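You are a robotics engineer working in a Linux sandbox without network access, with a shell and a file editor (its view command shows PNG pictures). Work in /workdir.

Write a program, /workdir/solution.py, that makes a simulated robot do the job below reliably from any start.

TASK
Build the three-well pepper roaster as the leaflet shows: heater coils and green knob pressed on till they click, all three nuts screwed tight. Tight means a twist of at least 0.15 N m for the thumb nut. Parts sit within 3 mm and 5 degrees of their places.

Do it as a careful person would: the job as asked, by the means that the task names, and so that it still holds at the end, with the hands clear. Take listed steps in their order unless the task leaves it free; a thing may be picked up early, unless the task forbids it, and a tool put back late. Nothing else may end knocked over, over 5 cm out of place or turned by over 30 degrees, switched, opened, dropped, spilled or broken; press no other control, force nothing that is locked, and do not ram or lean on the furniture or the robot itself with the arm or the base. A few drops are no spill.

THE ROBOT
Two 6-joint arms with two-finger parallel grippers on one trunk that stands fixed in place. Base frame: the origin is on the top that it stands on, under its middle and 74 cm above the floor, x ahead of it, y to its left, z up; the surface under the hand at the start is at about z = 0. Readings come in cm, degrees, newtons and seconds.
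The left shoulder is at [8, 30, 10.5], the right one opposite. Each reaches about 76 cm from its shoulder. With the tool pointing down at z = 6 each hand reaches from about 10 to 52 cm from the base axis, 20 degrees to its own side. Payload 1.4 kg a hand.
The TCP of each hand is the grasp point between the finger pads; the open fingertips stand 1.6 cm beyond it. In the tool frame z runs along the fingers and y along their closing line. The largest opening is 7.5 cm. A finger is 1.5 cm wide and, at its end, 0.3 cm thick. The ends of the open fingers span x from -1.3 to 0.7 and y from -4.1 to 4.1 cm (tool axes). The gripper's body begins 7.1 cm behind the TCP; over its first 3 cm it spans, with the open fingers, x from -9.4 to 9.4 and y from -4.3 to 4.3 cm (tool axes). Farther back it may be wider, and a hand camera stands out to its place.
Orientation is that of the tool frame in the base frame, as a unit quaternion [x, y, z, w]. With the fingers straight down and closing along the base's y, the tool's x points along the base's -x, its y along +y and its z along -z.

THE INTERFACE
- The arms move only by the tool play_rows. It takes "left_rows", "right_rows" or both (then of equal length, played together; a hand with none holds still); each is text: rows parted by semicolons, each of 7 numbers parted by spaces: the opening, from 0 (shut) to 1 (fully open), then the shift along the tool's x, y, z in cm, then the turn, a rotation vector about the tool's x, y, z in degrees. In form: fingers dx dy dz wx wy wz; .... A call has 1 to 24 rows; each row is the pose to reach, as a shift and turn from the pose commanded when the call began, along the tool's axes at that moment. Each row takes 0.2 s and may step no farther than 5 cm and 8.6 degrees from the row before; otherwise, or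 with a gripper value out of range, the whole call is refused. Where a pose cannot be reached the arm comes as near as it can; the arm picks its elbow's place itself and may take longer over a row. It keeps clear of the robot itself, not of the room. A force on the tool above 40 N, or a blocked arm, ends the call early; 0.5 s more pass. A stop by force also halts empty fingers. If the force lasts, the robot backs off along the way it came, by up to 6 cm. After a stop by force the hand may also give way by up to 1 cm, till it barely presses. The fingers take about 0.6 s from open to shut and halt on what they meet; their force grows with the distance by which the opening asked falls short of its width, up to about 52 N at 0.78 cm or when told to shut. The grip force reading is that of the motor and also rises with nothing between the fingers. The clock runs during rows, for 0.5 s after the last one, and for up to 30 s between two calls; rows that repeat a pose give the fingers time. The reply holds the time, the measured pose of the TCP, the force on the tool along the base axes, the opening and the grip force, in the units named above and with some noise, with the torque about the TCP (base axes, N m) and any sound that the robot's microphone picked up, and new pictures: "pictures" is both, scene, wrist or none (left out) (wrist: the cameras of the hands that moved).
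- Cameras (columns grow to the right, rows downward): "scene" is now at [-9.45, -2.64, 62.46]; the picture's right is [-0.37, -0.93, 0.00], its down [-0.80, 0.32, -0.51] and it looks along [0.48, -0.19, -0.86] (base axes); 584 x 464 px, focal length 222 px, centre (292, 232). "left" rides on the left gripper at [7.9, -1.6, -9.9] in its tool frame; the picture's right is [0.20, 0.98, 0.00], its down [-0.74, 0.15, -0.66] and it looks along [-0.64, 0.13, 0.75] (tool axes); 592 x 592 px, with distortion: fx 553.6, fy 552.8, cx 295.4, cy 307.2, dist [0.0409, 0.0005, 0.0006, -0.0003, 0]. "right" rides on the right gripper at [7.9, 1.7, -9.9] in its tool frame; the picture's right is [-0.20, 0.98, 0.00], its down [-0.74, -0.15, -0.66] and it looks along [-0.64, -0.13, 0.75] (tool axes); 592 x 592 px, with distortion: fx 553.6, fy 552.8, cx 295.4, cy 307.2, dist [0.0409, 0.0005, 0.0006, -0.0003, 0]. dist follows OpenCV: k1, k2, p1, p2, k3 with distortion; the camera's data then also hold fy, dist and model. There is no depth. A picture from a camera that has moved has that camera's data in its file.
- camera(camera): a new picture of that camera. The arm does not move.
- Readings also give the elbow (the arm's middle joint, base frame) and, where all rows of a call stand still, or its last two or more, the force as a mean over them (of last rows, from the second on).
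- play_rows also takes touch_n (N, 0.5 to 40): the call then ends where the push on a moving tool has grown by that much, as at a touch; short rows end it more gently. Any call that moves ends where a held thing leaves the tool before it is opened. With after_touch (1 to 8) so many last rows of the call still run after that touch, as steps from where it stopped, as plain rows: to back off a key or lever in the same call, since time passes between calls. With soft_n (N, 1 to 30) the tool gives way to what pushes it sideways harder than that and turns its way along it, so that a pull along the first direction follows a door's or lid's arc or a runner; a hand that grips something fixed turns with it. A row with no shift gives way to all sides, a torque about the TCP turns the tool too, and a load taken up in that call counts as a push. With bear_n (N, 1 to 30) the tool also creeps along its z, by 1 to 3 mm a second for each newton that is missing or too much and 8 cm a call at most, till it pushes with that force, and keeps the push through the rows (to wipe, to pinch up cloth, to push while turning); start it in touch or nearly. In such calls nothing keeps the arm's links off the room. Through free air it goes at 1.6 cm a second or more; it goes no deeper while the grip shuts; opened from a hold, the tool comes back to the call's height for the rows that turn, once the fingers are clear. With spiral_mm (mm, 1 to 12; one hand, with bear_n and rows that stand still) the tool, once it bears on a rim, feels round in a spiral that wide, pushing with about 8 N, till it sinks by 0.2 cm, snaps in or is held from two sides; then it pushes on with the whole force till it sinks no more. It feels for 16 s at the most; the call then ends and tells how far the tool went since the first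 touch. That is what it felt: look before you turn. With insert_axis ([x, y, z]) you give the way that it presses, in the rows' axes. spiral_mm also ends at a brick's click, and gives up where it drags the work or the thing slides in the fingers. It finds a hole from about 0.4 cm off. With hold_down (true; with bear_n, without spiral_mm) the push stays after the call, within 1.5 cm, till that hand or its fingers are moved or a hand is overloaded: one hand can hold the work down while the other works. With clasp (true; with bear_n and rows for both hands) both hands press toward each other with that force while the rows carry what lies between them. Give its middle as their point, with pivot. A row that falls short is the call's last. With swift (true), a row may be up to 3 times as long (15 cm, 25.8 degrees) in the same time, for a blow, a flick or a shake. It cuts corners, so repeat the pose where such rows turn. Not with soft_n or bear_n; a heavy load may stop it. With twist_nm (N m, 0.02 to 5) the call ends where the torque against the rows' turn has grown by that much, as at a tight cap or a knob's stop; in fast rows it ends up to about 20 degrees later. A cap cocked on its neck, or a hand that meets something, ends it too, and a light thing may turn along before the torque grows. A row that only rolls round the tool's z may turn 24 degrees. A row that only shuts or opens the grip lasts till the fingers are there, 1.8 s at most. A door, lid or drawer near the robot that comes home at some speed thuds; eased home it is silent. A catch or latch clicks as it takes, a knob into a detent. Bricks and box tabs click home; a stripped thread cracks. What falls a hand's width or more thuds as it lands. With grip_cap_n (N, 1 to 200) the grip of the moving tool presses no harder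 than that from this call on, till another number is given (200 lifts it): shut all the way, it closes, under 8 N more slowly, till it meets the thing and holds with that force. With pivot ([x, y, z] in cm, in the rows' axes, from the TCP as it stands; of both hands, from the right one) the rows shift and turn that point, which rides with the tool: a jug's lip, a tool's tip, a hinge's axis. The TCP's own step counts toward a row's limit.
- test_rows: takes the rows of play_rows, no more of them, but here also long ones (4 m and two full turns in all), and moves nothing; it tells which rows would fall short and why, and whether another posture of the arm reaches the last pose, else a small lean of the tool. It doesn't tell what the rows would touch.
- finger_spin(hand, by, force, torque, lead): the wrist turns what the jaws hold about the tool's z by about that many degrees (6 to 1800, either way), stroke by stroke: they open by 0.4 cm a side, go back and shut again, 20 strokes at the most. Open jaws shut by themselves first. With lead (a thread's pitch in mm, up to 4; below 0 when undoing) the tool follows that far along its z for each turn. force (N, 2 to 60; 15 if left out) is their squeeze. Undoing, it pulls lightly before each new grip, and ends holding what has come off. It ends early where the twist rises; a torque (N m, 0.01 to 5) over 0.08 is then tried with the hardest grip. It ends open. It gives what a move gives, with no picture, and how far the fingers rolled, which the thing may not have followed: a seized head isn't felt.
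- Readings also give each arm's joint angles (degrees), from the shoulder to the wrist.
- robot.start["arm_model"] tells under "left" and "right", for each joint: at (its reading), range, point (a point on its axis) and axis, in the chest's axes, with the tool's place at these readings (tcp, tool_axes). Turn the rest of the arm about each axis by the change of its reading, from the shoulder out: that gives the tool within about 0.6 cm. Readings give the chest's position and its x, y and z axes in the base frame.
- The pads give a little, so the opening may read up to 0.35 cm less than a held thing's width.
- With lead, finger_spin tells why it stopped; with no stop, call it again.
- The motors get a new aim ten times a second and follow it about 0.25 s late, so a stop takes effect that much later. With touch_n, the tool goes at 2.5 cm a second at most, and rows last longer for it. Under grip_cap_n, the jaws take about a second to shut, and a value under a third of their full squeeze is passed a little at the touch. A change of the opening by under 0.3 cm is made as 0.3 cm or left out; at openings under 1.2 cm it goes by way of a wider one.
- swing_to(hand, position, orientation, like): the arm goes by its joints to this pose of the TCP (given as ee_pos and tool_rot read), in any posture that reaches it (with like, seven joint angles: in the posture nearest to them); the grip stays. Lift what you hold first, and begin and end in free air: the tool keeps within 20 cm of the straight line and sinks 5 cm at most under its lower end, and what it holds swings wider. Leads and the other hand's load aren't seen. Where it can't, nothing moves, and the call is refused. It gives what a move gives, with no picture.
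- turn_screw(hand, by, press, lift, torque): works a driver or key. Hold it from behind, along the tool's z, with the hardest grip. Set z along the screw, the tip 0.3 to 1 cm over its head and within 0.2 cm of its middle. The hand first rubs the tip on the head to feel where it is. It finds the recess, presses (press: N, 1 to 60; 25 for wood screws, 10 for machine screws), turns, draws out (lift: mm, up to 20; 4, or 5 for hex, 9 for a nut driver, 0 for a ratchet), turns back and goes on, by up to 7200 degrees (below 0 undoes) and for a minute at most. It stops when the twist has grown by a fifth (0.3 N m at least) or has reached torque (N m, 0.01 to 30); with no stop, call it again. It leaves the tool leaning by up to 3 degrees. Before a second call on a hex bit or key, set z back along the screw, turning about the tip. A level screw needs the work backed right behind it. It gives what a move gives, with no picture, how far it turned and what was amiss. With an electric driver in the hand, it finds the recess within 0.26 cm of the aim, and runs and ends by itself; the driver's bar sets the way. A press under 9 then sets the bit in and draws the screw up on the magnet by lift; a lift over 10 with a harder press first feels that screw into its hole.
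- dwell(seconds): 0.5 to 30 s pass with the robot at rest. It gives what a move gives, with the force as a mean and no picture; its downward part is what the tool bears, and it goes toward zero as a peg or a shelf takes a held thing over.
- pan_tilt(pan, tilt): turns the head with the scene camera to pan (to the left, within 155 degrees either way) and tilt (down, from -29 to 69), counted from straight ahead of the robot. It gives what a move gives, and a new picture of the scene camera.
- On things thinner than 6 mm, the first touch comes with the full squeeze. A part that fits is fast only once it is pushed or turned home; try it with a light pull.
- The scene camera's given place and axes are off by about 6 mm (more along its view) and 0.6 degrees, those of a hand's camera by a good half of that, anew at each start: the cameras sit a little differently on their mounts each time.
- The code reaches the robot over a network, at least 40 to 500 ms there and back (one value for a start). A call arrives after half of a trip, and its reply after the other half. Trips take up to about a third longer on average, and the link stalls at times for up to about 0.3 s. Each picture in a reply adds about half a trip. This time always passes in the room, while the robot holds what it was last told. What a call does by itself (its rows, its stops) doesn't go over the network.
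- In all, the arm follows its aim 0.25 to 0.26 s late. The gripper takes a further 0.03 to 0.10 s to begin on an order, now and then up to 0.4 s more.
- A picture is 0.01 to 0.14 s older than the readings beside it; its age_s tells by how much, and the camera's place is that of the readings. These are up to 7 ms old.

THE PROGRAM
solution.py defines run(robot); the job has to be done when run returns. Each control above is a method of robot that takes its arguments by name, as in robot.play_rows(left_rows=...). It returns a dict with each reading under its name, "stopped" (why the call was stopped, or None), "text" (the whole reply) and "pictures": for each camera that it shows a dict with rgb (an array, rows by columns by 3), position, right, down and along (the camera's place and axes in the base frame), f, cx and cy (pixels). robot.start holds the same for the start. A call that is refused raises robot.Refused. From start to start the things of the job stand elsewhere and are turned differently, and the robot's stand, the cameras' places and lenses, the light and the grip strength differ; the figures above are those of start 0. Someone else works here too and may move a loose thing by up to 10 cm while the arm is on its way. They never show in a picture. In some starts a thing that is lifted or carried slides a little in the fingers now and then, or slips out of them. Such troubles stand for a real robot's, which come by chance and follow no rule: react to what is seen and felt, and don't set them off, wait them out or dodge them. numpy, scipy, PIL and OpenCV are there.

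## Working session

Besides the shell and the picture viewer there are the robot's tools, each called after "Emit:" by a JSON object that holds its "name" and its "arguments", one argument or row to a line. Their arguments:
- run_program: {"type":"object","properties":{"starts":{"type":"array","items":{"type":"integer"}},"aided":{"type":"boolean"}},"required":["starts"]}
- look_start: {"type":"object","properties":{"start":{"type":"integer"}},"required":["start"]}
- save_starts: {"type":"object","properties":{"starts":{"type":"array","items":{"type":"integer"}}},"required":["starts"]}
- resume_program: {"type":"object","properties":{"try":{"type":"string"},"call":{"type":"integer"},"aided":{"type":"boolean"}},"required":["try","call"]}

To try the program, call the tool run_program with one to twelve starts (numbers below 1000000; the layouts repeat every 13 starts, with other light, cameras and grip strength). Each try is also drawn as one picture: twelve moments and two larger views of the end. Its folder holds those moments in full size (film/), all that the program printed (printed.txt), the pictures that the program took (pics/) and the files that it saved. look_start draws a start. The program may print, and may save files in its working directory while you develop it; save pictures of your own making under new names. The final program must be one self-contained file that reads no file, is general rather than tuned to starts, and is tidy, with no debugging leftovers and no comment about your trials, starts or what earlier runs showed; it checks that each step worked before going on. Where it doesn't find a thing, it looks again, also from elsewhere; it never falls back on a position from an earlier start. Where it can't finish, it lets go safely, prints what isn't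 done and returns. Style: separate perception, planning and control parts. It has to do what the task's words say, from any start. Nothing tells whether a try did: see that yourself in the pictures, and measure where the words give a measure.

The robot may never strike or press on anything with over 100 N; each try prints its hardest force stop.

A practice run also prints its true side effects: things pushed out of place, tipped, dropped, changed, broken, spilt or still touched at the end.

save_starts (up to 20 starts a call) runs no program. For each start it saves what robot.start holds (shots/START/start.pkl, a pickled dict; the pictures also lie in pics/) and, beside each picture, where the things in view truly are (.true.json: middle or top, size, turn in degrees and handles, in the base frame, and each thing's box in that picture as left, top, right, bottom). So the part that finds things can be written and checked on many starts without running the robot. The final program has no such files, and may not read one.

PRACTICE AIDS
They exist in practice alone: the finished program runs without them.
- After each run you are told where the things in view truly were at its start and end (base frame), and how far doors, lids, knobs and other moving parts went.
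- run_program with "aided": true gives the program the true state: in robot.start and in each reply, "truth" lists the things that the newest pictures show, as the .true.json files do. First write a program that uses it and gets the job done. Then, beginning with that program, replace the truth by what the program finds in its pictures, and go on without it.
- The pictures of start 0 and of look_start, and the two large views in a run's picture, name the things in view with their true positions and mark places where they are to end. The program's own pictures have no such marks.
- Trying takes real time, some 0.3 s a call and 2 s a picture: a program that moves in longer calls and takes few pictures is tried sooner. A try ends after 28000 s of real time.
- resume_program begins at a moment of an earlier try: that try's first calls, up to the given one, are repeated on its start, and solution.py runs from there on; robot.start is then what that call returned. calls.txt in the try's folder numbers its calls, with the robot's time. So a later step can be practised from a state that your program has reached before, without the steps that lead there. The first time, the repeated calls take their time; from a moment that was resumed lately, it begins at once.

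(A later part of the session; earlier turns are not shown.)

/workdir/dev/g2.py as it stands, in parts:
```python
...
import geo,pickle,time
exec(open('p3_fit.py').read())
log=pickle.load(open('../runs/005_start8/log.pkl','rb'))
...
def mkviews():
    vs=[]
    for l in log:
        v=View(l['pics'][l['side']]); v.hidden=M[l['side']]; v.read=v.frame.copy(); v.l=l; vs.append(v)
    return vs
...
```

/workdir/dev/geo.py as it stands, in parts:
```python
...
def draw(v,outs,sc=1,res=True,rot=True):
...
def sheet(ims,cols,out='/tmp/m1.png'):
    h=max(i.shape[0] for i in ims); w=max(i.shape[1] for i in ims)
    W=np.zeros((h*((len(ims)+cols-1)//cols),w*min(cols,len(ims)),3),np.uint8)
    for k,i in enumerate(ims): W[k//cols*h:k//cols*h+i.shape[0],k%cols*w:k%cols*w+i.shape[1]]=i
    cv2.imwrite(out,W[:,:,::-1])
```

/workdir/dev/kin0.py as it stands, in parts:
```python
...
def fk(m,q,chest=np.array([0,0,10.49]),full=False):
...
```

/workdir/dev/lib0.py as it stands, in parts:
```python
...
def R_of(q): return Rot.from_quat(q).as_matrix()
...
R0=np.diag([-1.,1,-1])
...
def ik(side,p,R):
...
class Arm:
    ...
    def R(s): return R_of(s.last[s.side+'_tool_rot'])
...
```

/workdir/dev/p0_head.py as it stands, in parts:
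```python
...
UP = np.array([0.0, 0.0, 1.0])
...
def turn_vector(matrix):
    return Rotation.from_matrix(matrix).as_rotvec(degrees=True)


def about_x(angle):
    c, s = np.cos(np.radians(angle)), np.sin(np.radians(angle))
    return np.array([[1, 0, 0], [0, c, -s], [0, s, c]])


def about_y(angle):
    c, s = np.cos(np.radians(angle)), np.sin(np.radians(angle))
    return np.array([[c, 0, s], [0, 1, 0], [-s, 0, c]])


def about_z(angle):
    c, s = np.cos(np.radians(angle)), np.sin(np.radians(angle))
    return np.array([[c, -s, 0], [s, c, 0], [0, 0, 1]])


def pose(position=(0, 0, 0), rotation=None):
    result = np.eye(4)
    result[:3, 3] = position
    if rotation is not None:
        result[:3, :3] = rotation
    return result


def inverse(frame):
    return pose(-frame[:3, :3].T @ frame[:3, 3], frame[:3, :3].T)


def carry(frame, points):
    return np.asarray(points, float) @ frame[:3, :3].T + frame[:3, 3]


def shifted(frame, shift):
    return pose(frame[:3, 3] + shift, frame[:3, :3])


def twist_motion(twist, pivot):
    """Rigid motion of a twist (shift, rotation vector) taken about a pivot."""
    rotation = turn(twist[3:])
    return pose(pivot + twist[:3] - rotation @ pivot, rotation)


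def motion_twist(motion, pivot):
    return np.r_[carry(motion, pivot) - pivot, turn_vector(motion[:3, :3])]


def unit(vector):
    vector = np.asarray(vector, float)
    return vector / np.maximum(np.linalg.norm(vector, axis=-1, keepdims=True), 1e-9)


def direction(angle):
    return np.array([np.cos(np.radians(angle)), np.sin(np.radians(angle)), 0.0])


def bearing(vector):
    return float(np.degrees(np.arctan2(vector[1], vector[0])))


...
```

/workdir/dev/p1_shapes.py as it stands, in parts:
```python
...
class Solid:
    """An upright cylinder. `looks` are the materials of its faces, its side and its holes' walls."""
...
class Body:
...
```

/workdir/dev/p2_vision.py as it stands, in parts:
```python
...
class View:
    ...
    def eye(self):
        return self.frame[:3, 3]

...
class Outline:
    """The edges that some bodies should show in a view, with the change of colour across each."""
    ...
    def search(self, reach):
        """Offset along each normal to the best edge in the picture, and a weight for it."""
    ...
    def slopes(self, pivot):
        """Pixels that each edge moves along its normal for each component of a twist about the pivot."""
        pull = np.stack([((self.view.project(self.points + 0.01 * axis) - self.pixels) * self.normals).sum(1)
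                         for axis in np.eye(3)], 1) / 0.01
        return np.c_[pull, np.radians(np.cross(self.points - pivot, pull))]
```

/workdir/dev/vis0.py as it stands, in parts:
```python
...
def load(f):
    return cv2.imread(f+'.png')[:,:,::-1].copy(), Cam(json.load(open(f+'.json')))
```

View /tmp/m1.png

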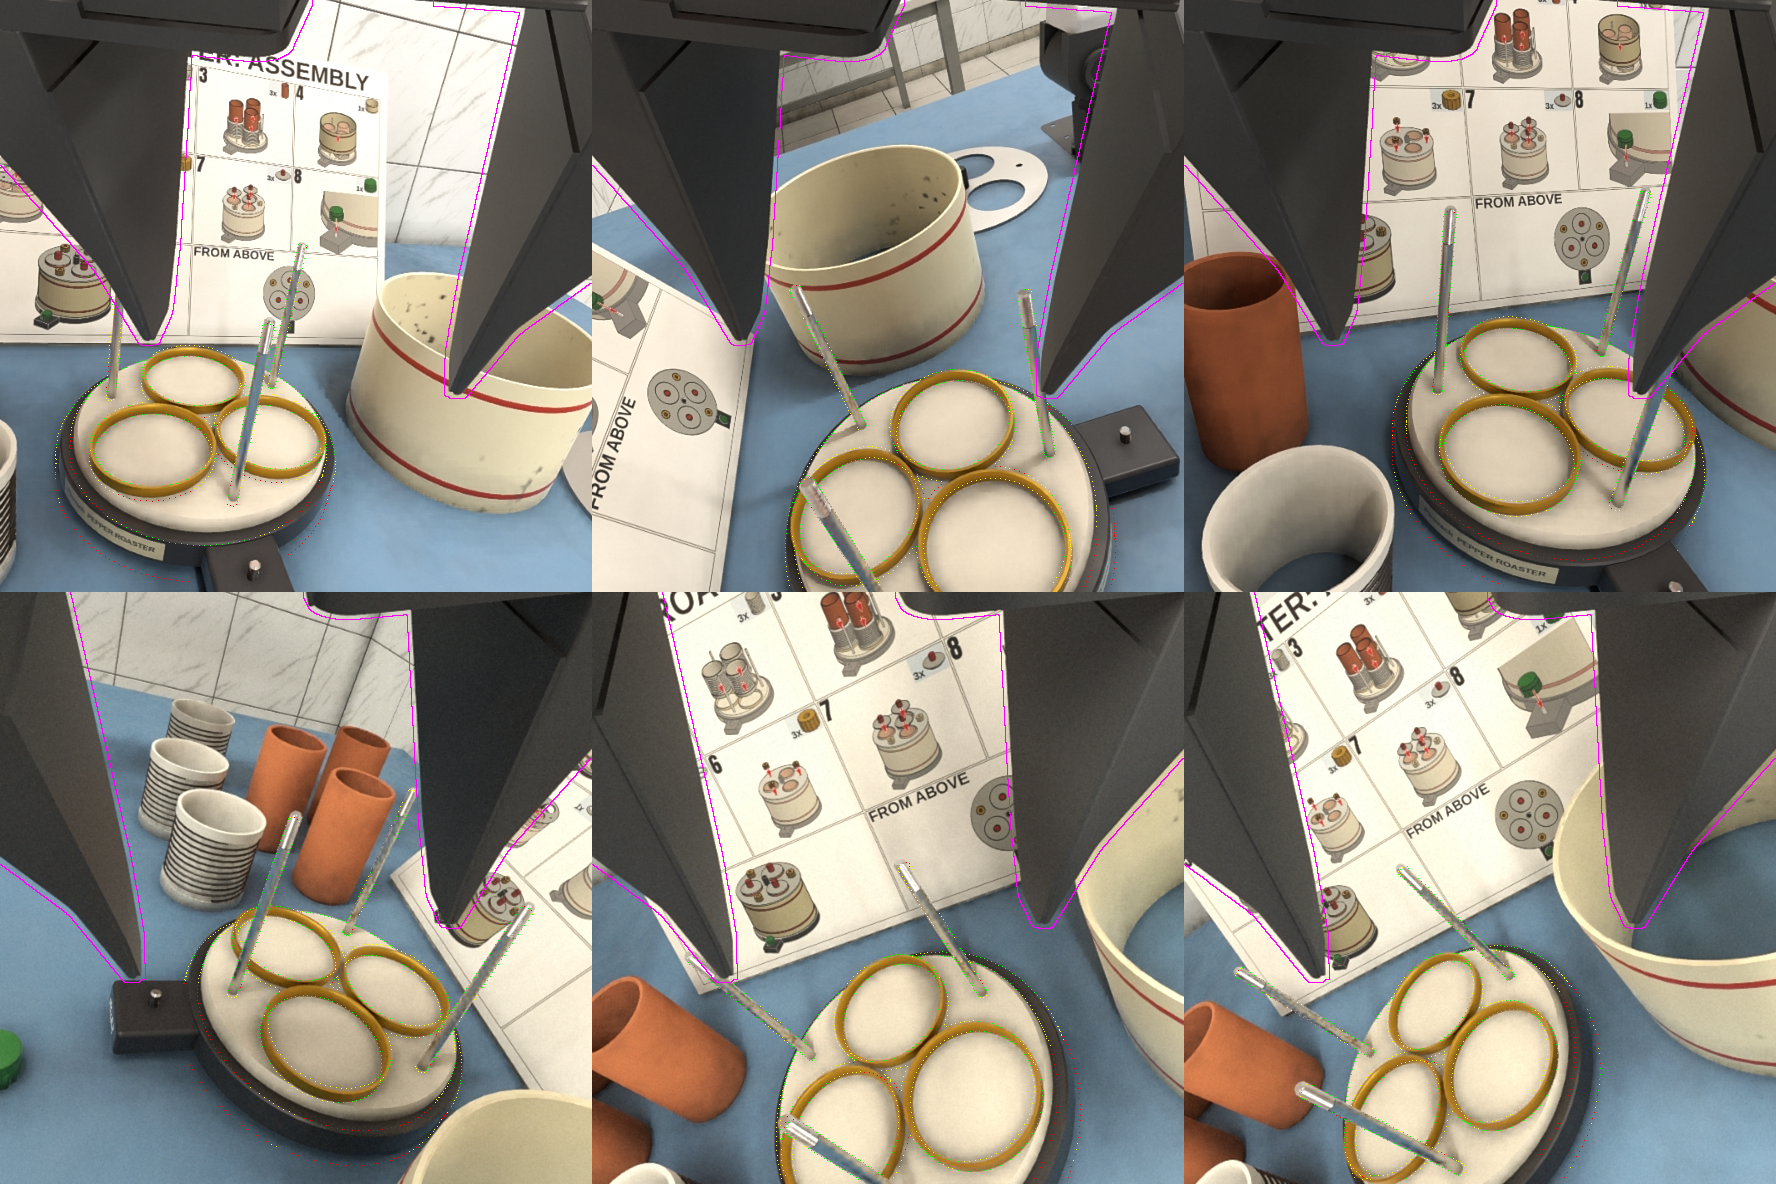

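```bash
cd /workdir/dev; cat > ba.py <<'EOF'
from geo import *
import pickle,time
exec(open('p3_fit.py').read())
def repoint(loc,so,sn):
    """move body-frame points from old solid so to the same place on new solid sn"""
    circ_o=[(so.x,so.y,so.radius)]+so.holes; circ_n=[(sn.x,sn.y,sn.radius)]+sn.holes
    d=np.array([np.abs(np.hypot(loc[:,0]-x,loc[:,1]-y)-r) for x,y,r in circ_o]); k=d.argmin(0)
    co=np.array(circ_o)[k]; cn=np.array(circ_n)[k]
    e=unit(loc[:,:2]-co[:,:2]); out=loc.copy()
    out[:,:2]+=cn[:,:2]-co[:,:2]+e*(cn[:,2:]-co[:,2:])
    f=(loc[:,2]-so.foot)/(so.top-so.foot); out[:,2]=sn.foot+f*(sn.top-sn.foot)
    return out
def bundle(views,things,shapes,G,free,iters=(6,5,4,3,3,2.5,2.5),camsd=(1.5,3),possd=0.04,verbose=True):
    """things: list of [kind,frame]; views may carry .things of their own"""
    T0=[t[1].copy() for t in things]
    for reach in iters:
        S=shapes(G); Sd={k:shapes({**G,k:G[k]+0.01}) for k in free}
        ng=len(free); nt=len(things); n=ng+3*nt+6*len(views); rows=[];offs=[];ws=[];own=[]
        for vi,v in enumerate(views):
            bodies=[Body(k,T,S[k]) for k,T in things]
            o=Outline(v,bodies,spacing=6)
            if not len(o): continue
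            off,w=o.search(reach); J=np.zeros((len(o),n),np.float32)
            sl=o.slopes(v.eye); J[:,ng+3*nt+6*vi:ng+3*nt+6*vi+6]=sl
            for ow in np.unique(o.owners):
                m=o.owners==ow; b=bodies[ow//100]; loc=carry(inverse(b.frame),o.points[m])
                J[m,ng+3*(ow//100):ng+3*(ow//100)+2]=sl[m,:2]
                J[m,ng+3*(ow//100)+2]=np.radians(np.cross(o.points[m]-b.place,sl[m,:3]))[:,2]
                for gi,k in enumerate(free):
                    d=(repoint(loc,b.solids[ow%100],Sd[k][b.kind][ow%100])-loc)@b.frame[:3,:3].T/0.01
                    J[m,gi]=(d*sl[m,:3]).sum(1)
            rows.append(J);offs.append(off);ws.append(w); own+=[(bodies[a//100].kind,a%100) for a in o.owners]
        J=np.vstack(rows);off=np.concatenate(offs);w=np.concatenate(ws)
        P=np.r_[np.full(ng,1/0.3**2),np.tile([1/possd**2,1/possd**2,1/1.0],nt),np.tile([1/camsd[0]**2]*3+[1/camsd[1]**2]*3,len(views))]
        x0=np.zeros(n)
        for ti,t in enumerate(things): x0[ng+3*ti:ng+3*ti+2]=(t[1]-T0[ti])[:2,3]
        for vi,v in enumerate(views): x0[ng+3*nt+6*vi:ng+3*nt+6*vi+6]=motion_twist(inverse(v.frame@inverse(v.read)),v.eye)
        x=np.zeros(n)
        for sc in np.geomspace(reach,max(0.3*reach,0.7),4):
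            r=off-J@x.astype(np.float32); tw=(w/(1+(r/sc)**2)**2/9).astype(np.float32)
            H=(J.T@(tw[:,None]*J)).astype(float)+np.diag(P); x=np.linalg.solve(H,J.T@(tw*off)-P*x0)
        for gi,k in enumerate(free): G[k]=round(float(G[k]+x[gi]),3)
        for ti,t in enumerate(things):
            a=x[ng+3*ti:ng+3*ti+3]; t[1]=pose(t[1][:3,3]+[a[0],a[1],0],about_z(a[2])@t[1][:3,:3])
        for vi,v in enumerate(views): v.frame=inverse(twist_motion(x[ng+3*nt+6*vi:ng+3*nt+6*vi+6],v.eye.copy()))@v.frame
        if verbose: print(reach,'share %.3f'%((w*np.exp(-.5*r**2/1.44)).sum()/len(w)))
    sd=np.sqrt(np.diag(np.linalg.inv(H)))
    print({k:(G[k],round(float(sd[i]),3)) for i,k in enumerate(free)})
    own=np.array([f'{a}{b}' for a,b in own]); print({k:round(float((w*np.exp(-.5*r**2/1.44))[own==k].mean()),2) for k in np.unique(own)})
    print([ (t[0],(t[1]-T)[:2,3].round(2)) for t,T in zip(things,T0)])
    return G
EOF
cat > g3.py <<'EOF'
from ba import *
import g2
from g2 import mkviews,log
G=dict(d=4.4,ro=3.8,ri=3.6,zf=3.7,zr=4.5,rod=6.8,zd=2.6,rp=8.6,zp=3.2,rp2=8.3,zt=15.6,rr=0.3,R=9.4,z0=0.5,R0=9.2,
 wr=3.0,wi=2.6,wh=11.2,w0=0.2,cr=3.5,ci=3.1,ch=7.4,sr=9.0,si=8.7,sh=11.2,s1=1.4,s2=9.5,sw=0.4,pr=9.3,pt=0.3,ph=3.1,pd=4.4,kr=0.7,shaft=11.6,zs=3.4,zb=2.3)
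def shapes(G):
    s=[Solid(G['R'],G['z0'],G['zd'],BLACK),Solid(G['rp'],G['zd'],G['zp'],PLINTH),Solid(G['rp2'],G['zp'],G['zf'],PLINTH)]
    s+=[Solid(G['ro'],G['zf'],G['zr'],BRASS,at=G['d']*direction(a),bore=G['ri']) for a in (0,120,240)]
    s+=[Solid(G['rr'],G['zf'],G['zt'],STEEL,at=G['rod']*direction(a)) for a in (60,180,300)]
    s+=[Solid(3.0,0,2.0,BLACK,at=(-11.4,0),outlined=False),Solid(0.3,G['zb'],G['zs'],STEEL,at=(-G['shaft'],0))]
    return dict(base=s,
     well=[Solid(G['wr'],G['w0'],G['wh'],(CLAY,CLAY,CLAY_INSIDE),bore=G['wi']),Solid(2.7,0.2,1,CLAY_INSIDE,outlined=False)],
     coil=[Solid(G['cr'],0,G['ch'],(COIL_RIM,COIL_SIDE,COIL_INSIDE),bore=G['ci'])],
     shell=[Solid(G['sr'],0,G['sh'],(ENAMEL_RIM,ENAMEL,ENAMEL),bore=G['si'])]+[Solid(G['sr']+0.01,z,z+G['sw'],RED,bore=G['sr']-0.05) for z in (G['s1'],G['s2'])],
     plate=[Solid(G['pr'],0,G['pt'],PLATE_FACE,holes=[(*(G['pd']*direction(a))[:2],G['ph']) for a in (0,120,240)]),Solid(G['kr'],G['pt'],2.8,BLACK)])
K={'roaster base':'base','clay well':'well','heater coil':'coil','roaster shell':'shell','roaster top plate':'plate'}
things=[]
for t in json.load(open('../shots/8/pics/000_scene.true.json'))['things']:
    if t['name'] in K:
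        T=pose([*t['centre'][:2],0],about_z(t['yaw']+90))
        if K[t['name']]=='base': T=T@pose([2.1,0,0])
        things.append([K[t['name']],T])
if __name__=='__main__':
    vs=mkviews()
    for v,f in zip(vs,pickle.load(open('/tmp/frames.pkl','rb'))): v.frame=f
    bundle(vs,things[:1],shapes,G,['ro','ri','zf','zr','rod','zd','rp','zp','rp2','z0','rr','R'],iters=(8,6,5,4,3))
    bundle(vs,things,shapes,G,[k for k in G if k not in ('R0','sh','wh','ch','pt','ph','pd','pr','kr','zb')],iters=(10,8,6,5,4,3,3,2.5))
    S=shapes(G)
    sheet([draw(vs[i],[Outline(vs[i],[Body(k,T,S[k]) for k,T in things])],sc=1.5) for i in (0,22)],2)
    pickle.dump([v.frame for v in vs],open('/tmp/frames2.pkl','wb'))
    for v in vs:
        tcp=np.array(v.l['r'][v.l['side']+'_ee_pos']); print(v.l['side'],motion_twist(v.frame@inverse(v.read),tcp))
EOF
python3 g3.py | head -24
```

```text
8 share 0.689
6 share 0.707
5 share 0.709
4 share 0.710
3 share 0.711
{'ro': (3.673, 0.005), 'ri': (3.44, 0.005), 'zf': (3.848, 0.022), 'zr': (4.45, 0.022), 'rod': (6.687, 0.007), 'zd': (3.072, 0.024), 'rp': (8.222, 0.008), 'zp': (3.577, 0.029), 'rp2': (8.026, 0.01), 'z0': (1.243, 0.032), 'rr': (0.274, 0.003), 'R': (8.92, 0.009)}
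{np.str_('base0'): 0.63, np.str_('base1'): 0.9, np.str_('base10'): 0.03, np.str_('base2'): 0.89, np.str_('base3'): 0.89, np.str_('base4'): 0.87, np.str_('base5'): 0.87, np.str_('base6'): 0.42, np.str_('base7'): 0.39, np.str_('base8'): 0.42}
[('base', array([-0.01, -0.01]))]
10 share 0.663
8 share 0.726
6 share 0.732
5 share 0.733
4 share 0.735
3 share 0.735
3 share 0.735
2.5 share 0.734
{'d': (4.619, 0.005), 'ro': (3.853, 0.005), 'ri': (3.608, 0.006), 'zf': (3.207, 0.011), 'zr': (3.838, 0.012), 'rod': (7.015, 0.007), 'zd': (2.394, 0.015), 'rp': (8.626, 0.009), 'zp': (2.922, 0.022), 'rp2': (8.42, 0.012), 'zt': (15.542, 0.021), 'rr': (0.288, 0.003), 'R': (9.358, 0.01), 'z0': (0.475, 0.027), 'wr': (2.983, 0.007), 'wi': (2.512, 0.014), 'w0': (0.296, 0.024), 'cr': (3.509, 0.008), 'ci': (3.218, 0.012), 'sr': (9.029, 0.012), 'si': (8.694, 0.012), 's1': (1.452, 0.016), 's2': (9.362, 0.012), 'sw': (0.463, 0.012), 'shaft': (12.106, 0.049), 'zs': (3.069, 0.109)}
{np.str_('base0'): 0.7, np.str_('base1'): 0.95, np.str_('base10'): 0.09, np.str_('base2'): 0.89, np.str_('base3'): 0.88, np.str_('base4'): 0.87, np.str_('base5'): 0.87, np.str_('base6'): 0.42, np.str_('base7'): 0.39, np.str_('base8'): 0.42, np.str_('coil0'): 0.65, np.str_('plate0'): 0.53, np.str_('plate1'): 0.8, np.str_('shell0'): 0.76, np.str_('shell1'): 0.76, np.str_('shell2'): 0.88, np.str_('well0'): 0.81}
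[('base', array([0.01, 0.02])), ('well', array([-0., -0.])), ('well', array([-0.01,  0.02])), ('well', array([ 0.  , -0.01])), ('shell', array([-0.02, -0.07])), ('plate', array([ 0.  , -0.02])), ('coil', array([0.03, 0.05])), ('coil', array([0., 0.])), ('coil', array([-0.01,  0.01]))]
left [-1.02 -0.1   0.35 -1.33 -0.02  0.8 ]
left [-0.54 -0.09  0.55 -1.48 -0.15  0.7 ]
left [-0.69 -0.06  0.41 -1.51 -0.88  0.71]
left [-0.83 -0.18  0.31 -0.85 -0.5   1.19]
left [-0.9  -0.24  0.31 -0.58 -0.11  1.07]
```

View /tmp/m1.png

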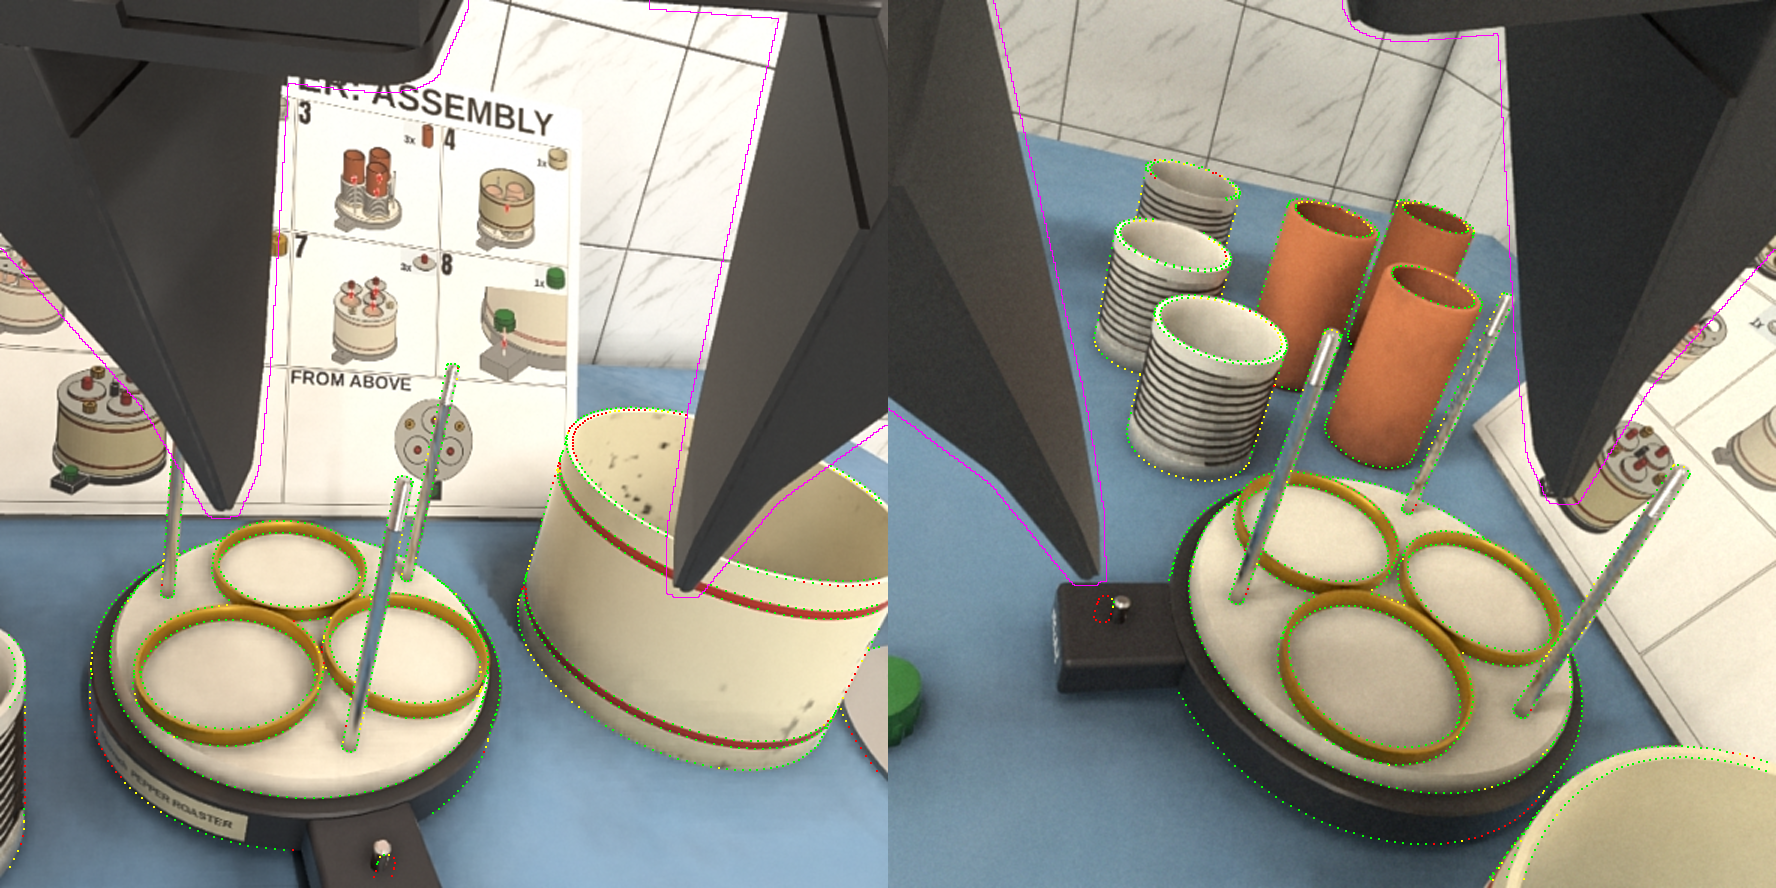

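```bash
cd /workdir/dev
cat > g4.py <<'EOF'
from geo import *
import pickle
from scipy.optimize import least_squares
from kin0 import fk
import lib0
from g2 import mkviews
st=pickle.load(open('../shots/8/start.pkl','rb'))
vs=mkviews(); fr=pickle.load(open('/tmp/frames2.pkl','rb'))
for side in ('left','right'):
    D=[]
    for v,f in zip(vs,fr):
        if v.l['side']!=side: continue
        r=v.l['r']; p=np.array(r[side+'_ee_pos']); R=lib0.R_of(r[side+'_tool_rot'])
        q=np.array(r[side+'_joint angles']); P,A,pts,axs=fk(st['arm_model'][side],q,full=True)
        idx=[0,1,3,4,5,6]; pts=np.array(pts)[idx]; axs=np.array(axs)[idx]
        piv=p+R@[0,0,6]
        y=motion_twist(f@inverse(v.read),piv)
        J=np.array([np.r_[np.radians(np.cross(a,piv-c)),a] for a,c in zip(axs,pts)]).T
        Jm=np.zeros((6,6)); Jm[:3,:3]=R; 
        for k in range(3): Jm[:3,3+k]=np.radians(np.cross(R[:,k],piv-v.read[:3,3])); Jm[3:,3+k]=R[:,k]
        dq=q[idx]-lib0.ik(side,v.l['cp'],v.l['cR'])
        masses=[(1.5,(pts[1]+pts[2])/2,2),(1.0,(pts[2]+pts[3])/2,3),(0.5,pts[3],3),(0.4,pts[4],4),(0.9,p+R@[-3,0,-11],6)]
        tau=np.array([sum(m*9.81*np.cross(c-pts[j],[0,0,-1])@axs[j]/100 for m,c,n in masses if j<n) for j in range(6)])
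        cm=inverse(pose(p,R))@v.read
        D.append((y,J,Jm,dq,tau,q[idx],cm))
    print(side,'cam in tool',np.array([d[6][:3,3] for d in D]).mean(0),np.array([d[6][:3,3] for d in D]).std(0))
    W=np.array([1/0.04]*3+[1/0.1]*3)
    def trial(name,feat):
        X=np.vstack([feat(d)*W[:,None] for d in D]); Y=np.concatenate([d[0]*W for d in D])
        x=np.linalg.solve(X.T@X+np.eye(X.shape[1])*0.3,X.T@Y); r=(Y-X@x).reshape(-1,6)/W
        print(name,'rms',r.std(0),'\n    ',x); return r
    trial('mount',lambda d:d[2])
    trial('mount+off',lambda d:np.c_[d[2],d[1]])
    trial('mount+off+grav',lambda d:np.c_[d[2],d[1],d[1]*d[4]])
    trial('mount+off+dq',lambda d:np.c_[d[2],d[1],d[1]*np.tanh(d[3]*2)])
    r=trial('mount+off+grav+dq',lambda d:np.c_[d[2],d[1],d[1]*d[4],d[1]*np.tanh(d[3]*2)])
    r=trial('mount+off+grav+dq+base',lambda d:np.c_[d[2],d[1],d[1]*d[4],d[1]*np.tanh(d[3]*2),np.eye(6)])
    print(np.c_[r,np.array([d[4] for d in D])])
EOF
python3 g4.py
```

```text
left cam in tool [ 7.86 -1.67 -9.89] [0.04 0.04 0.02]
mount rms [0.2  0.25 0.22 0.17 0.59 0.23] 
     [ 0.57 -0.36 -0.49  0.27 -0.89 -0.96]
mount+off rms [0.1  0.11 0.2  0.19 0.21 0.17] 
     [ 0.3  -0.56 -0.82 -0.28 -0.69 -2.4   0.65 -0.87  1.74 -1.59 -0.44 -0.86]
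mount+off+grav rms [0.09 0.13 0.14 0.24 0.19 0.15] 
     [ 0.28 -0.5  -0.71 -0.19 -0.5  -2.18  0.74 -1.58  1.59 -1.44 -0.32 -0.54  0.    0.14 -0.01  0.13  1.5   0.5 ]
mount+off+dq rms [0.11 0.11 0.17 0.21 0.18 0.13] 
     [ 0.3  -0.59 -0.71 -0.2  -0.7  -2.53  0.66 -0.92  1.48 -1.3  -0.38 -0.96  0.11 -0.14  0.1   0.11  0.13  0.03]
mount+off+grav+dq rms [0.09 0.13 0.13 0.23 0.18 0.13] 
     [ 0.29 -0.51 -0.66 -0.16 -0.55 -2.2   0.73 -1.45  2.76 -1.47 -0.31 -0.56  0.    0.11 -0.23  0.4   1.08  0.59  0.07 -0.09  0.08  0.1   0.08  0.01]
mount+off+grav+dq+base rms [0.05 0.04 0.09 0.09 0.07 0.09] 
     [ 0.24  0.12 -0.26 -0.04 -0.52 -0.28 -0.61  0.36  0.8  -1.45 -1.15  0.9   0.    0.01 -0.12  0.37  1.3   0.39  0.23 -0.07  0.01  0.03  0.11  0.06 -0.92  0.2   0.25  0.41 -0.63 -0.52]
[[-0.    0.05 -0.06 -0.    0.05  0.23  0.    2.4   5.69  0.64 -0.   -0.01]
 [-0.05  0.01  0.23  0.17 -0.07  0.05  0.    5.92  5.74  0.54 -0.1   0.03]
 [ 0.03 -0.02 -0.    0.    0.05 -0.05  0.    4.07  5.84  0.41  0.01 -0.  ]
 [ 0.01  0.03 -0.13 -0.   -0.06  0.03  0.    4.65  5.85  0.44  0.1  -0.02]
 [ 0.04  0.05 -0.11  0.1   0.01 -0.01  0.    5.48  5.88  0.55  0.06 -0.03]
 [ 0.04 -0.   -0.12  0.05 -0.01  0.03  0.    4.26  5.89  0.61  0.1  -0.04]
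 [ 0.01  0.04 -0.12  0.   -0.06 -0.03  0.    5.12  6.08  0.63  0.1  -0.04]
 [-0.02 -0.05  0.04  0.12  0.03 -0.09  0.    7.07  6.29  0.81 -0.06 -0.06]
 [ 0.01  0.03  0.05 -0.11 -0.14  0.01  0.    0.84  6.19  0.91  0.01  0.07]
 [ 0.04 -0.04  0.02 -0.25 -0.06  0.05  0.    3.67  5.71  0.39  0.15 -0.03]
 [ 0.01  0.04  0.04 -0.05 -0.02 -0.04  0.    1.21  6.13  0.9  -0.03  0.06]
 [ 0.09  0.01 -0.   -0.03 -0.05  0.16  0.    3.48  6.09  0.71  0.06 -0.03]
 [ 0.05  0.01  0.01 -0.02 -0.03 -0.01  0.    4.09  6.21  0.78  0.06 -0.05]
 [-0.1  -0.04 -0.   -0.07  0.17 -0.06  0.    1.73  5.9   0.76  0.18 -0.06]
 [ 0.05 -0.07  0.1  -0.11  0.05 -0.16  0.    4.42  5.75  0.37 -0.12  0.03]
 [-0.01 -0.05 -0.03  0.09  0.07 -0.07  0.    5.6   5.99  0.87  0.06 -0.06]
 [-0.09 -0.08  0.03  0.01  0.08 -0.13  0.    0.89  5.6   0.78 -0.09  0.03]
 [-0.03  0.03 -0.1  -0.01 -0.08  0.04  0.    2.23  5.68  0.52 -0.05  0.01]
 [ 0.04 -0.05  0.03 -0.04 -0.   -0.14  0.    6.58  6.01  0.6   0.06 -0.03]
 [ 0.01  0.04  0.2  -0.07  0.09  0.07  0.    4.53  5.69  0.64 -0.01  0.04]
 [-0.05  0.04 -0.05  0.15 -0.01  0.02  0.    2.88  5.91  0.6  -0.03  0.01]
 [-0.08  0.   -0.04  0.08 -0.01  0.09  0.    2.48  5.79  0.55  0.04 -0.01]]
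right cam in tool [ 7.91  1.68 -9.94] [0.05 0.03 0.02]
mount rms [0.08 0.17 0.12 0.31 0.33 0.2 ] 
     [ 0.21  0.07  0.15 -0.24 -0.53 -0.09]
mount+off rms [0.06 0.05 0.11 0.1  0.15 0.15] 
     [ 0.12  0.05  0.01  0.28 -0.42  0.07 -0.05 -0.4   0.83 -0.5  -0.82 -0.2 ]
mount+off+grav rms [0.05 0.05 0.09 0.1  0.09 0.14] 
     [ 0.12 -0.04  0.19  0.26 -0.21 -0.29 -0.04 -0.92  0.15  0.07 -0.83  0.17  0.    0.07  0.05 -0.4   1.39  1.39]
mount+off+dq rms [0.05 0.04 0.1  0.09 0.08 0.07] 
     [ 0.14  0.05  0.01  0.29 -0.46  0.01 -0.04 -0.34  0.77 -0.48 -0.83 -0.16  0.24  0.09  0.09  0.06  0.13  0.08]
mount+off+grav+dq rms [0.04 0.04 0.09 0.09 0.07 0.07] 
     [ 0.13 -0.01  0.05  0.26 -0.3  -0.22 -0.03 -0.84  0.99 -0.2  -0.82  0.09  0.    0.07 -0.04 -0.45  0.92  0.13  0.22  0.07  0.08  0.05  0.07  0.07]
mount+off+grav+dq+base rms [0.04 0.04 0.08 0.05 0.05 0.06] 
     [ 0.12 -0.08  0.22  0.24 -0.28 -0.25 -0.47 -0.11 -0.16  0.13 -1.04  0.01  0.    0.04  0.02 -0.29  1.02 -0.41  0.27  0.06  0.08  0.06  0.09  0.08 -0.29 -0.01  0.08  0.04 -0.28  0.25]
[[-0.01 -0.01 -0.08 -0.06 -0.03  0.05  0.    5.1   5.98  0.48 -0.17  0.04]
 [ 0.02  0.05  0.05  0.07  0.03 -0.01  0.    7.14  5.83  0.58  0.18 -0.05]
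 [ 0.01 -0.05 -0.01  0.06  0.03 -0.03  0.    3.96  6.04  0.69  0.2  -0.06]
 [ 0.01 -0.04 -0.04 -0.06  0.05 -0.07  0.    5.08  5.61  0.71  0.12 -0.05]
 [ 0.05 -0.02  0.09  0.05  0.1  -0.05  0.    5.09  5.8   0.37 -0.1   0.02]
 [-0.01 -0.01 -0.18 -0.07 -0.06  0.01  0.    6.44  5.79  0.56  0.1  -0.03]
 [-0.02  0.07  0.04 -0.02 -0.01  0.07  0.    7.2   5.86  0.6  -0.08  0.03]
 [ 0.02 -0.02  0.2   0.   -0.02 -0.09  0.    7.2   5.86  0.73 -0.02  0.05]
 [-0.01 -0.01 -0.1  -0.03  0.09  0.02  0.    6.45  5.87  0.49  0.08 -0.03]
 [ 0.03 -0.01  0.03  0.02 -0.01  0.04  0.    7.3   5.91  0.55 -0.13  0.04]
 [ 0.03  0.02  0.07  0.11 -0.   -0.06  0.    6.6   5.71  0.44 -0.16  0.04]
 [-0.09 -0.01  0.06  0.01  0.01  0.02  0.    2.84  5.65  0.55  0.03 -0.01]
 [-0.04  0.01  0.08 -0.02  0.06 -0.02  0.    3.74  5.57  0.64 -0.03  0.02]
 [ 0.05  0.01 -0.07 -0.05  0.   -0.09  0.    7.52  5.77  0.5   0.09 -0.03]
 [-0.03  0.01 -0.04  0.03 -0.03  0.    0.    6.    5.88  0.53 -0.14  0.04]
 [ 0.04 -0.08 -0.03 -0.06 -0.02 -0.06  0.    4.81  5.98  0.52 -0.08  0.03]
 [-0.05 -0.03 -0.09 -0.03 -0.13  0.03  0.    3.88  5.8   0.53  0.   -0.  ]
 [ 0.05  0.03  0.05  0.1  -0.09  0.03  0.    5.13  5.95  0.54  0.17 -0.05]
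 [-0.02  0.06 -0.05 -0.01  0.01 -0.07  0.    5.76  5.73  0.46  0.01 -0.01]
 [-0.03 -0.02  0.04 -0.07 -0.    0.08  0.    6.18  5.96  0.67 -0.05  0.04]
 [ 0.    0.05 -0.01 -0.02 -0.03  0.15  0.    9.21  6.15  0.6   0.21 -0.06]
 [-0.01  0.01  0.    0.04  0.05  0.03  0.    5.46  5.89  0.57 -0.12  0.04]]
```

```bash
cd /workdir/dev; cat > g5.py <<'EOF'
from geo import *
import pickle
from kin0 import fk
import lib0
log=pickle.load(open('../runs/005_start8/log.pkl','rb'))
st=pickle.load(open('../shots/8/start.pkl','rb'))
for side in ('left','right'):
    T=[];Q=[];Gv=[]
    for l in log:
        if l['side']!=side: continue
        r=l['r']; p=np.array(r[side+'_ee_pos']); R=lib0.R_of(r[side+'_tool_rot'])
        q=np.array(r[side+'_joint angles']); P,A,pts,axs=fk(st['arm_model'][side],q,full=True)
        idx=[0,1,3,4,5,6]; pts=np.array(pts)[idx]; axs=np.array(axs)[idx]
        J=np.array([np.r_[np.cross(a,p-c)/100,a] for a,c in zip(axs,pts)]).T
        T.append(J.T@np.r_[r[side+'_contact_force'],r[side+'_moment']]); Q.append(lib0.ik(side,p,R)-lib0.ik(side,l['cp'],l['cR']))
    T=np.array(T);Q=np.array(Q)
    for j in range(6):
        a=np.polyfit(np.radians(Q[:,j]),T[:,j],1); print(side,j,'kp %.1f off %.2f res %.2f'%(a[0],a[1],np.std(T[:,j]-np.polyval(a,np.radians(Q[:,j])))),np.sort(Q[:,j]))
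print(log[-1]['r']['text'])
EOF
python3 g5.py
```

```text
left 0 kp 31.7 off 0.02 res 0.18 [-0.44 -0.39 -0.39 -0.36 -0.35 -0.35 -0.23 -0.2  -0.07  0.05  0.07  0.24  0.27  0.29  0.33  0.33  0.37  0.37  0.37  0.44  0.51  0.57]
left 1 kp -39.5 off 0.03 res 0.45 [-0.9  -0.83 -0.81 -0.69 -0.62 -0.52 -0.5  -0.45 -0.38 -0.35 -0.34 -0.31 -0.17 -0.03  0.07  0.34  0.35  0.44  0.46  0.59  0.74  0.99]
left 2 kp 85.7 off -0.08 res 0.49 [-0.87 -0.78 -0.78 -0.69 -0.59 -0.57 -0.57 -0.54 -0.48 -0.44 -0.21  0.06  0.6   0.85  0.87  0.88  1.11  1.15  1.17  1.2   1.38  1.4 ]
left 3 kp -14.5 off 0.11 res 0.81 [-0.97 -0.82 -0.8  -0.79 -0.79 -0.78 -0.72 -0.71 -0.55 -0.5  -0.29 -0.27 -0.21  0.26  0.45  0.48  0.54  0.59  0.63  0.82  0.98  0.99]
left 4 kp -3.4 off -0.02 res 0.22 [-1.01 -0.78 -0.73 -0.6  -0.57 -0.51 -0.45 -0.43 -0.42 -0.31 -0.21  0.37  0.53  0.64  0.64  0.68  0.7   0.77  0.83  0.88  0.9   0.91]
left 5 kp 10.1 off -0.03 res 0.13 [-0.98 -0.94 -0.84 -0.82 -0.73 -0.65 -0.62 -0.6  -0.59 -0.49 -0.38 -0.3   0.29  0.39  0.43  0.55  0.65  0.72  0.74  0.83  0.87  0.99]
right 0 kp 31.9 off 0.04 res 0.24 [-0.45 -0.43 -0.42 -0.36 -0.28 -0.27 -0.25 -0.24 -0.23 -0.21 -0.17 -0.15  0.05  0.06  0.09  0.12  0.19  0.24  0.27  0.29  0.34  0.56]
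right 1 kp -20.9 off -0.02 res 0.46 [-1.24 -0.78 -0.78 -0.76 -0.75 -0.69 -0.67 -0.56 -0.55 -0.31  0.19  0.22  0.32  0.57  0.61  0.67  0.7   0.72  0.77  0.88  0.99  1.27]
right 2 kp 84.1 off -0.43 res 0.61 [-0.89 -0.82 -0.76 -0.76 -0.53 -0.49 -0.49 -0.39 -0.38 -0.35 -0.13  0.09  0.44  0.48  0.87  0.87  0.91  1.03  1.07  1.33  1.35  1.45]
right 3 kp -31.9 off -0.04 res 0.78 [-1.14 -0.94 -0.92 -0.84 -0.8  -0.78 -0.76 -0.66  0.11  0.5   0.51  0.6   0.62  0.64  0.64  0.69  0.81  0.85  0.92  0.95  0.96  1.03]
right 4 kp -2.1 off 0.02 res 0.13 [-1.04 -0.89 -0.85 -0.8  -0.8  -0.68 -0.62 -0.54 -0.48 -0.26 -0.17  0.07  0.57  0.6   0.69  0.72  0.76  0.8   0.8   0.82  0.97  1.08]
right 5 kp 1.8 off -0.04 res 0.15 [-1.04 -0.96 -0.92 -0.92 -0.9  -0.88 -0.7  -0.7  -0.69 -0.42 -0.34  0.32  0.47  0.49  0.58  0.61  0.64  0.66  0.7   0.72  0.76  0.78]
time_s: 148.2
left_ee_pos: [33.66, 30.04, 23.89]
left_tool_rot: [0.004, 0.962, -0.002, 0.271]
left_contact_force: [-1.4, 0.2, -0.6]
left_mean force: [-0.72, 0.15, -0.78]
left_moment: [-0.05, 0.05, -0.06]
left_finger_gap: 7.5
left_grasp_force: 0.0
left_joint angles: [-0.3, -13.3, 0.0, 92.5, 69.3, 89.5, -0.6]
left_elbow: [1.9, 30.01, 36.21]
right_ee_pos: [29.69, -10.94, 22.59]
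right_tool_rot: [0.759, -0.627, 0.038, -0.172]
right_contact_force: [3.3, 1.8, 4.1]
right_mean force: [2.32, 1.9, 3.24]
right_moment: [-0.01, 0.14, -0.05]
right_finger_gap: 7.5
right_grasp_force: 0.0
right_joint angles: [47.3, -2.7, 0.0, 85.7, 77.0, 93.2, -54.1]
right_elbow: [6.51, -29.4, 36.9]
right joints allow a turn about the tool's z of: [180.0, -60.0]
chest position: [0.0, 0.0, 10.49]
chest axes: [[1.0, 0.0, 0.0], [0.0, 1.0, 0.0], [0.0, 0.0, 1.0]]
head pan, tilt: [1.7, 62.6]
```

```bash
cd /workdir/dev; cat > p4_kin.py <<'EOF'
# ======================================================================================
# Planning: the arms' kinematics
# ======================================================================================
SHOULDER = {"left": np.array([6.0, 30.0, 10.49]), "right": np.array([6.0, -30.0, 10.49])}
MIRROR = {"left": -1.0, "right": 1.0}
JOINT_LOW = np.array([-148.0, -88.0, 2.0, -88.0, 2.0, -118.0])
JOINT_HIGH = np.array([173.0, 118.0, 175.0, 88.0, 178.0, 118.0])
SHOULDER_OUT, UPPER_ARM, FOREARM, FOREARM_BEND = 2.0, 26.403, 25.221, 13.751
WRIST, HAND, TCP_OFFSET = 7.4, 16.625, 4.4
FINGERS_DOWN = np.diag([-1.0, 1.0, -1.0])


def hand_rotation(heading, pitch=0.0, roll=0.0):
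    """Fingers down, leaning by `pitch` toward `heading`, then rolled about their own axis."""
    return about_z(heading) @ about_y(-pitch) @ FINGERS_DOWN @ about_z(roll)


def linkage(side, joints):
    """The tool's pose, and a point on and the axis of each joint."""
    sign = MIRROR[side]
    swing = about_z(sign * joints[0])
    across = swing[:, 1]
    shoulder = SHOULDER[side] + SHOULDER_OUT * swing[:, 0]
    elbow = shoulder + UPPER_ARM * (swing @ about_y(joints[1]))[:, 2]
    wrist = elbow + FOREARM * (swing @ about_y(joints[1] + joints[2] - FOREARM_BEND))[:, 2]
    bent = swing @ about_y(joints[1] + joints[2] + joints[3] - 180)
    hub = wrist - WRIST * bent[:, 2]
    tool = bent @ about_x(sign * (90 - joints[4])) @ FINGERS_DOWN @ about_z(sign * joints[5])
    points = np.array([SHOULDER[side], shoulder, elbow, wrist, hub, hub])
    axes = np.array([sign * UP, across, across, across, -sign * bent[:, 0], sign * tool[:, 2]])
    return pose(hub + HAND * tool[:, 2] + TCP_OFFSET * tool[:, 0], tool), points, axes


def tool_pose(side, joints):
    return linkage(side, joints)[0]


def joints_for(side, tool):
    """Joint angles for a pose of the tool, or None where the arm is too short."""
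    sign, fingers = MIRROR[side], tool[:3, 2]
    hub = tool[:3, 3] - HAND * fingers - TCP_OFFSET * tool[:3, 0] - SHOULDER[side]
    heading = bearing(hub)
    out, across = direction(heading), direction(heading + 90)
    pitch = np.arctan2(fingers @ out, -fingers[2])
    wrist = np.array([hub @ out - SHOULDER_OUT - WRIST * np.sin(pitch), hub[2] + WRIST * np.cos(pitch)])
    span = np.linalg.norm(wrist)
    elbow = (UPPER_ARM ** 2 + FOREARM ** 2 - span ** 2) / (2 * UPPER_ARM * FOREARM)
    if abs(elbow) > 1:
        return None
    inner = np.arccos(np.clip((UPPER_ARM ** 2 + span ** 2 - FOREARM ** 2) / (2 * UPPER_ARM * span), -1, 1))
    second = np.degrees(np.arctan2(wrist[0], wrist[1]) - inner)
    third = 180 - np.degrees(np.arccos(elbow)) + FOREARM_BEND
    aside = np.degrees(np.arcsin(np.clip(fingers @ across, -1, 1)))
    rest = (about_z(heading) @ about_y(-np.degrees(pitch)) @ about_x(aside) @ FINGERS_DOWN).T @ tool[:3, :3]
    return np.array([sign * heading, second, third, 180 - np.degrees(pitch) - second - third,
                     90 - sign * aside, sign * bearing(rest[:, 0])])


def joint_room(joints):
    """Degrees to the nearest joint limit."""
    return -90.0 if joints is None else float(np.minimum(joints - JOINT_LOW, JOINT_HIGH - joints).min())


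def joint_twists(side, joints, pivot):
    """Twist about the pivot for one degree of each joint, as columns."""
    _, points, axes = linkage(side, joints)
    return np.vstack([np.radians(np.cross(axes, pivot - points)).T, axes.T])


EOF
cat > e4.py <<'EOF'
import pickle
np.set_printoptions(precision=2,suppress=True,linewidth=200)
class J:
    def __init__(s,robot,side):
        s.r=robot;s.side=side;s.last=robot.start;s.aim=s.q.copy();s.g=1.0;s.log=[]
    @property
    def T(s): return pose(s.last[s.side+'_ee_pos'],Rotation.from_quat(s.last[s.side+'_tool_rot']).as_matrix())
    @property
    def q(s): return joints_for(s.side,s.T)
    def play(s,qs,tag='',**kw):
        A=inverse(tool_pose(s.side,s.aim)); rows=[]
        for q in qs:
            M=A@tool_pose(s.side,q); rows.append(' '.join('%.4f'%v for v in [s.g,*M[:3,3],*turn_vector(M[:3,:3])]))
        q0=s.q; s.last=s.r.play_rows(**{s.side+'_rows':';'.join(rows)},**kw); 
        s.log.append(dict(tag=tag,q0=q0,aim0=s.aim.copy(),qs=np.array(qs),q=s.q,r={k:v for k,v in s.last.items() if k not in('pictures','truth')}))
        s.aim=np.array(qs[-1])
        if s.last['stopped']: print('STOP',s.last['stopped'])
    def move(s,q,hold=1):
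        n=int(np.abs(q-s.aim).max()/3)+1; qs=[s.aim+(q-s.aim)*(i+1)/n for i in range(n)]+[q]*hold
        for i in range(0,len(qs),24): s.play(qs[i:i+24],'move')
def run(robot):
    A=J(robot,'right'); rng=np.random.default_rng(0)
    T=A.T; A.move(joints_for('right',shifted(T,[0,0,1])))
    A.move(joints_for('right',pose([T[0,3],T[1,3],26],hand_rotation(0,28))))
    q0=joints_for('right',pose([36,-30,25],hand_rotation(0,30))); A.move(q0)
    # slow ramps, all joints at once
    for k in range(36):
        d=0.25 if (k<10 or k>=26) else -0.25
        A.play([A.aim+d*np.array([.5,1,-1,1,1,1])],'ramp'); print('ramp',A.aim-q0,A.q-q0,A.q-A.aim)
    for k in range(3):
        A.play([A.aim]*3,'wait'); print('wait',A.q-q0)
    f=np.array([.33,.7,.85,.8,.7,.7]); b=np.array([0,0,.25,0,0,0])
    for n,size in [(1,.2),(1,.6),(1,2),(4,.6),(4,2)]:
        E=[]
        for k in range(10):
            q=A.q; d=rng.uniform(.5,1,6)*size*np.where(rng.random(6)<.5+.1*(q0-q),1,-1)
            qs=[q+d*(i+1)/n+f*np.sign(d)-b for i in range(n)]
            A.play(qs,'step'); E.append((A.q-q-d)*np.sign(d))
        print(n,size,'mean',np.mean(E,0),'sd',np.std(E,0))
    pickle.dump(A.log,open('log.pkl','wb'))
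EOF
cat p0_head.py p4_kin.py e4.py > ../solution.py
python3 - <<'EOF'
exec(open('p0_head.py').read());exec(open('p4_kin.py').read())
from kin0 import fk; import pickle
s=pickle.load(open('../shots/8/start.pkl','rb'))
for side in ['left','right']:
    q=np.array([20,10,80,50,110,40.]); P,A,pts,axs=fk(s['arm_model'][side],np.insert(q,2,0),full=True); T,p,a=linkage(side,q)
    print(np.abs(T[:3,3]-P).max(),np.abs(T[:3,:3]-A).max(),np.abs(np.delete(axs,2,0)-a).max(),joints_for(side,T))
EOF
```

```text
0.0041226812137793445 0.0002228756157582057 0.00015959331460246862 [ 20.  10.  80.  50. 110.  40.]
0.006822894304033156 8.510262766958654e-05 8.510262766958654e-05 [ 20.  10.  80.  50. 110.  40.]
```

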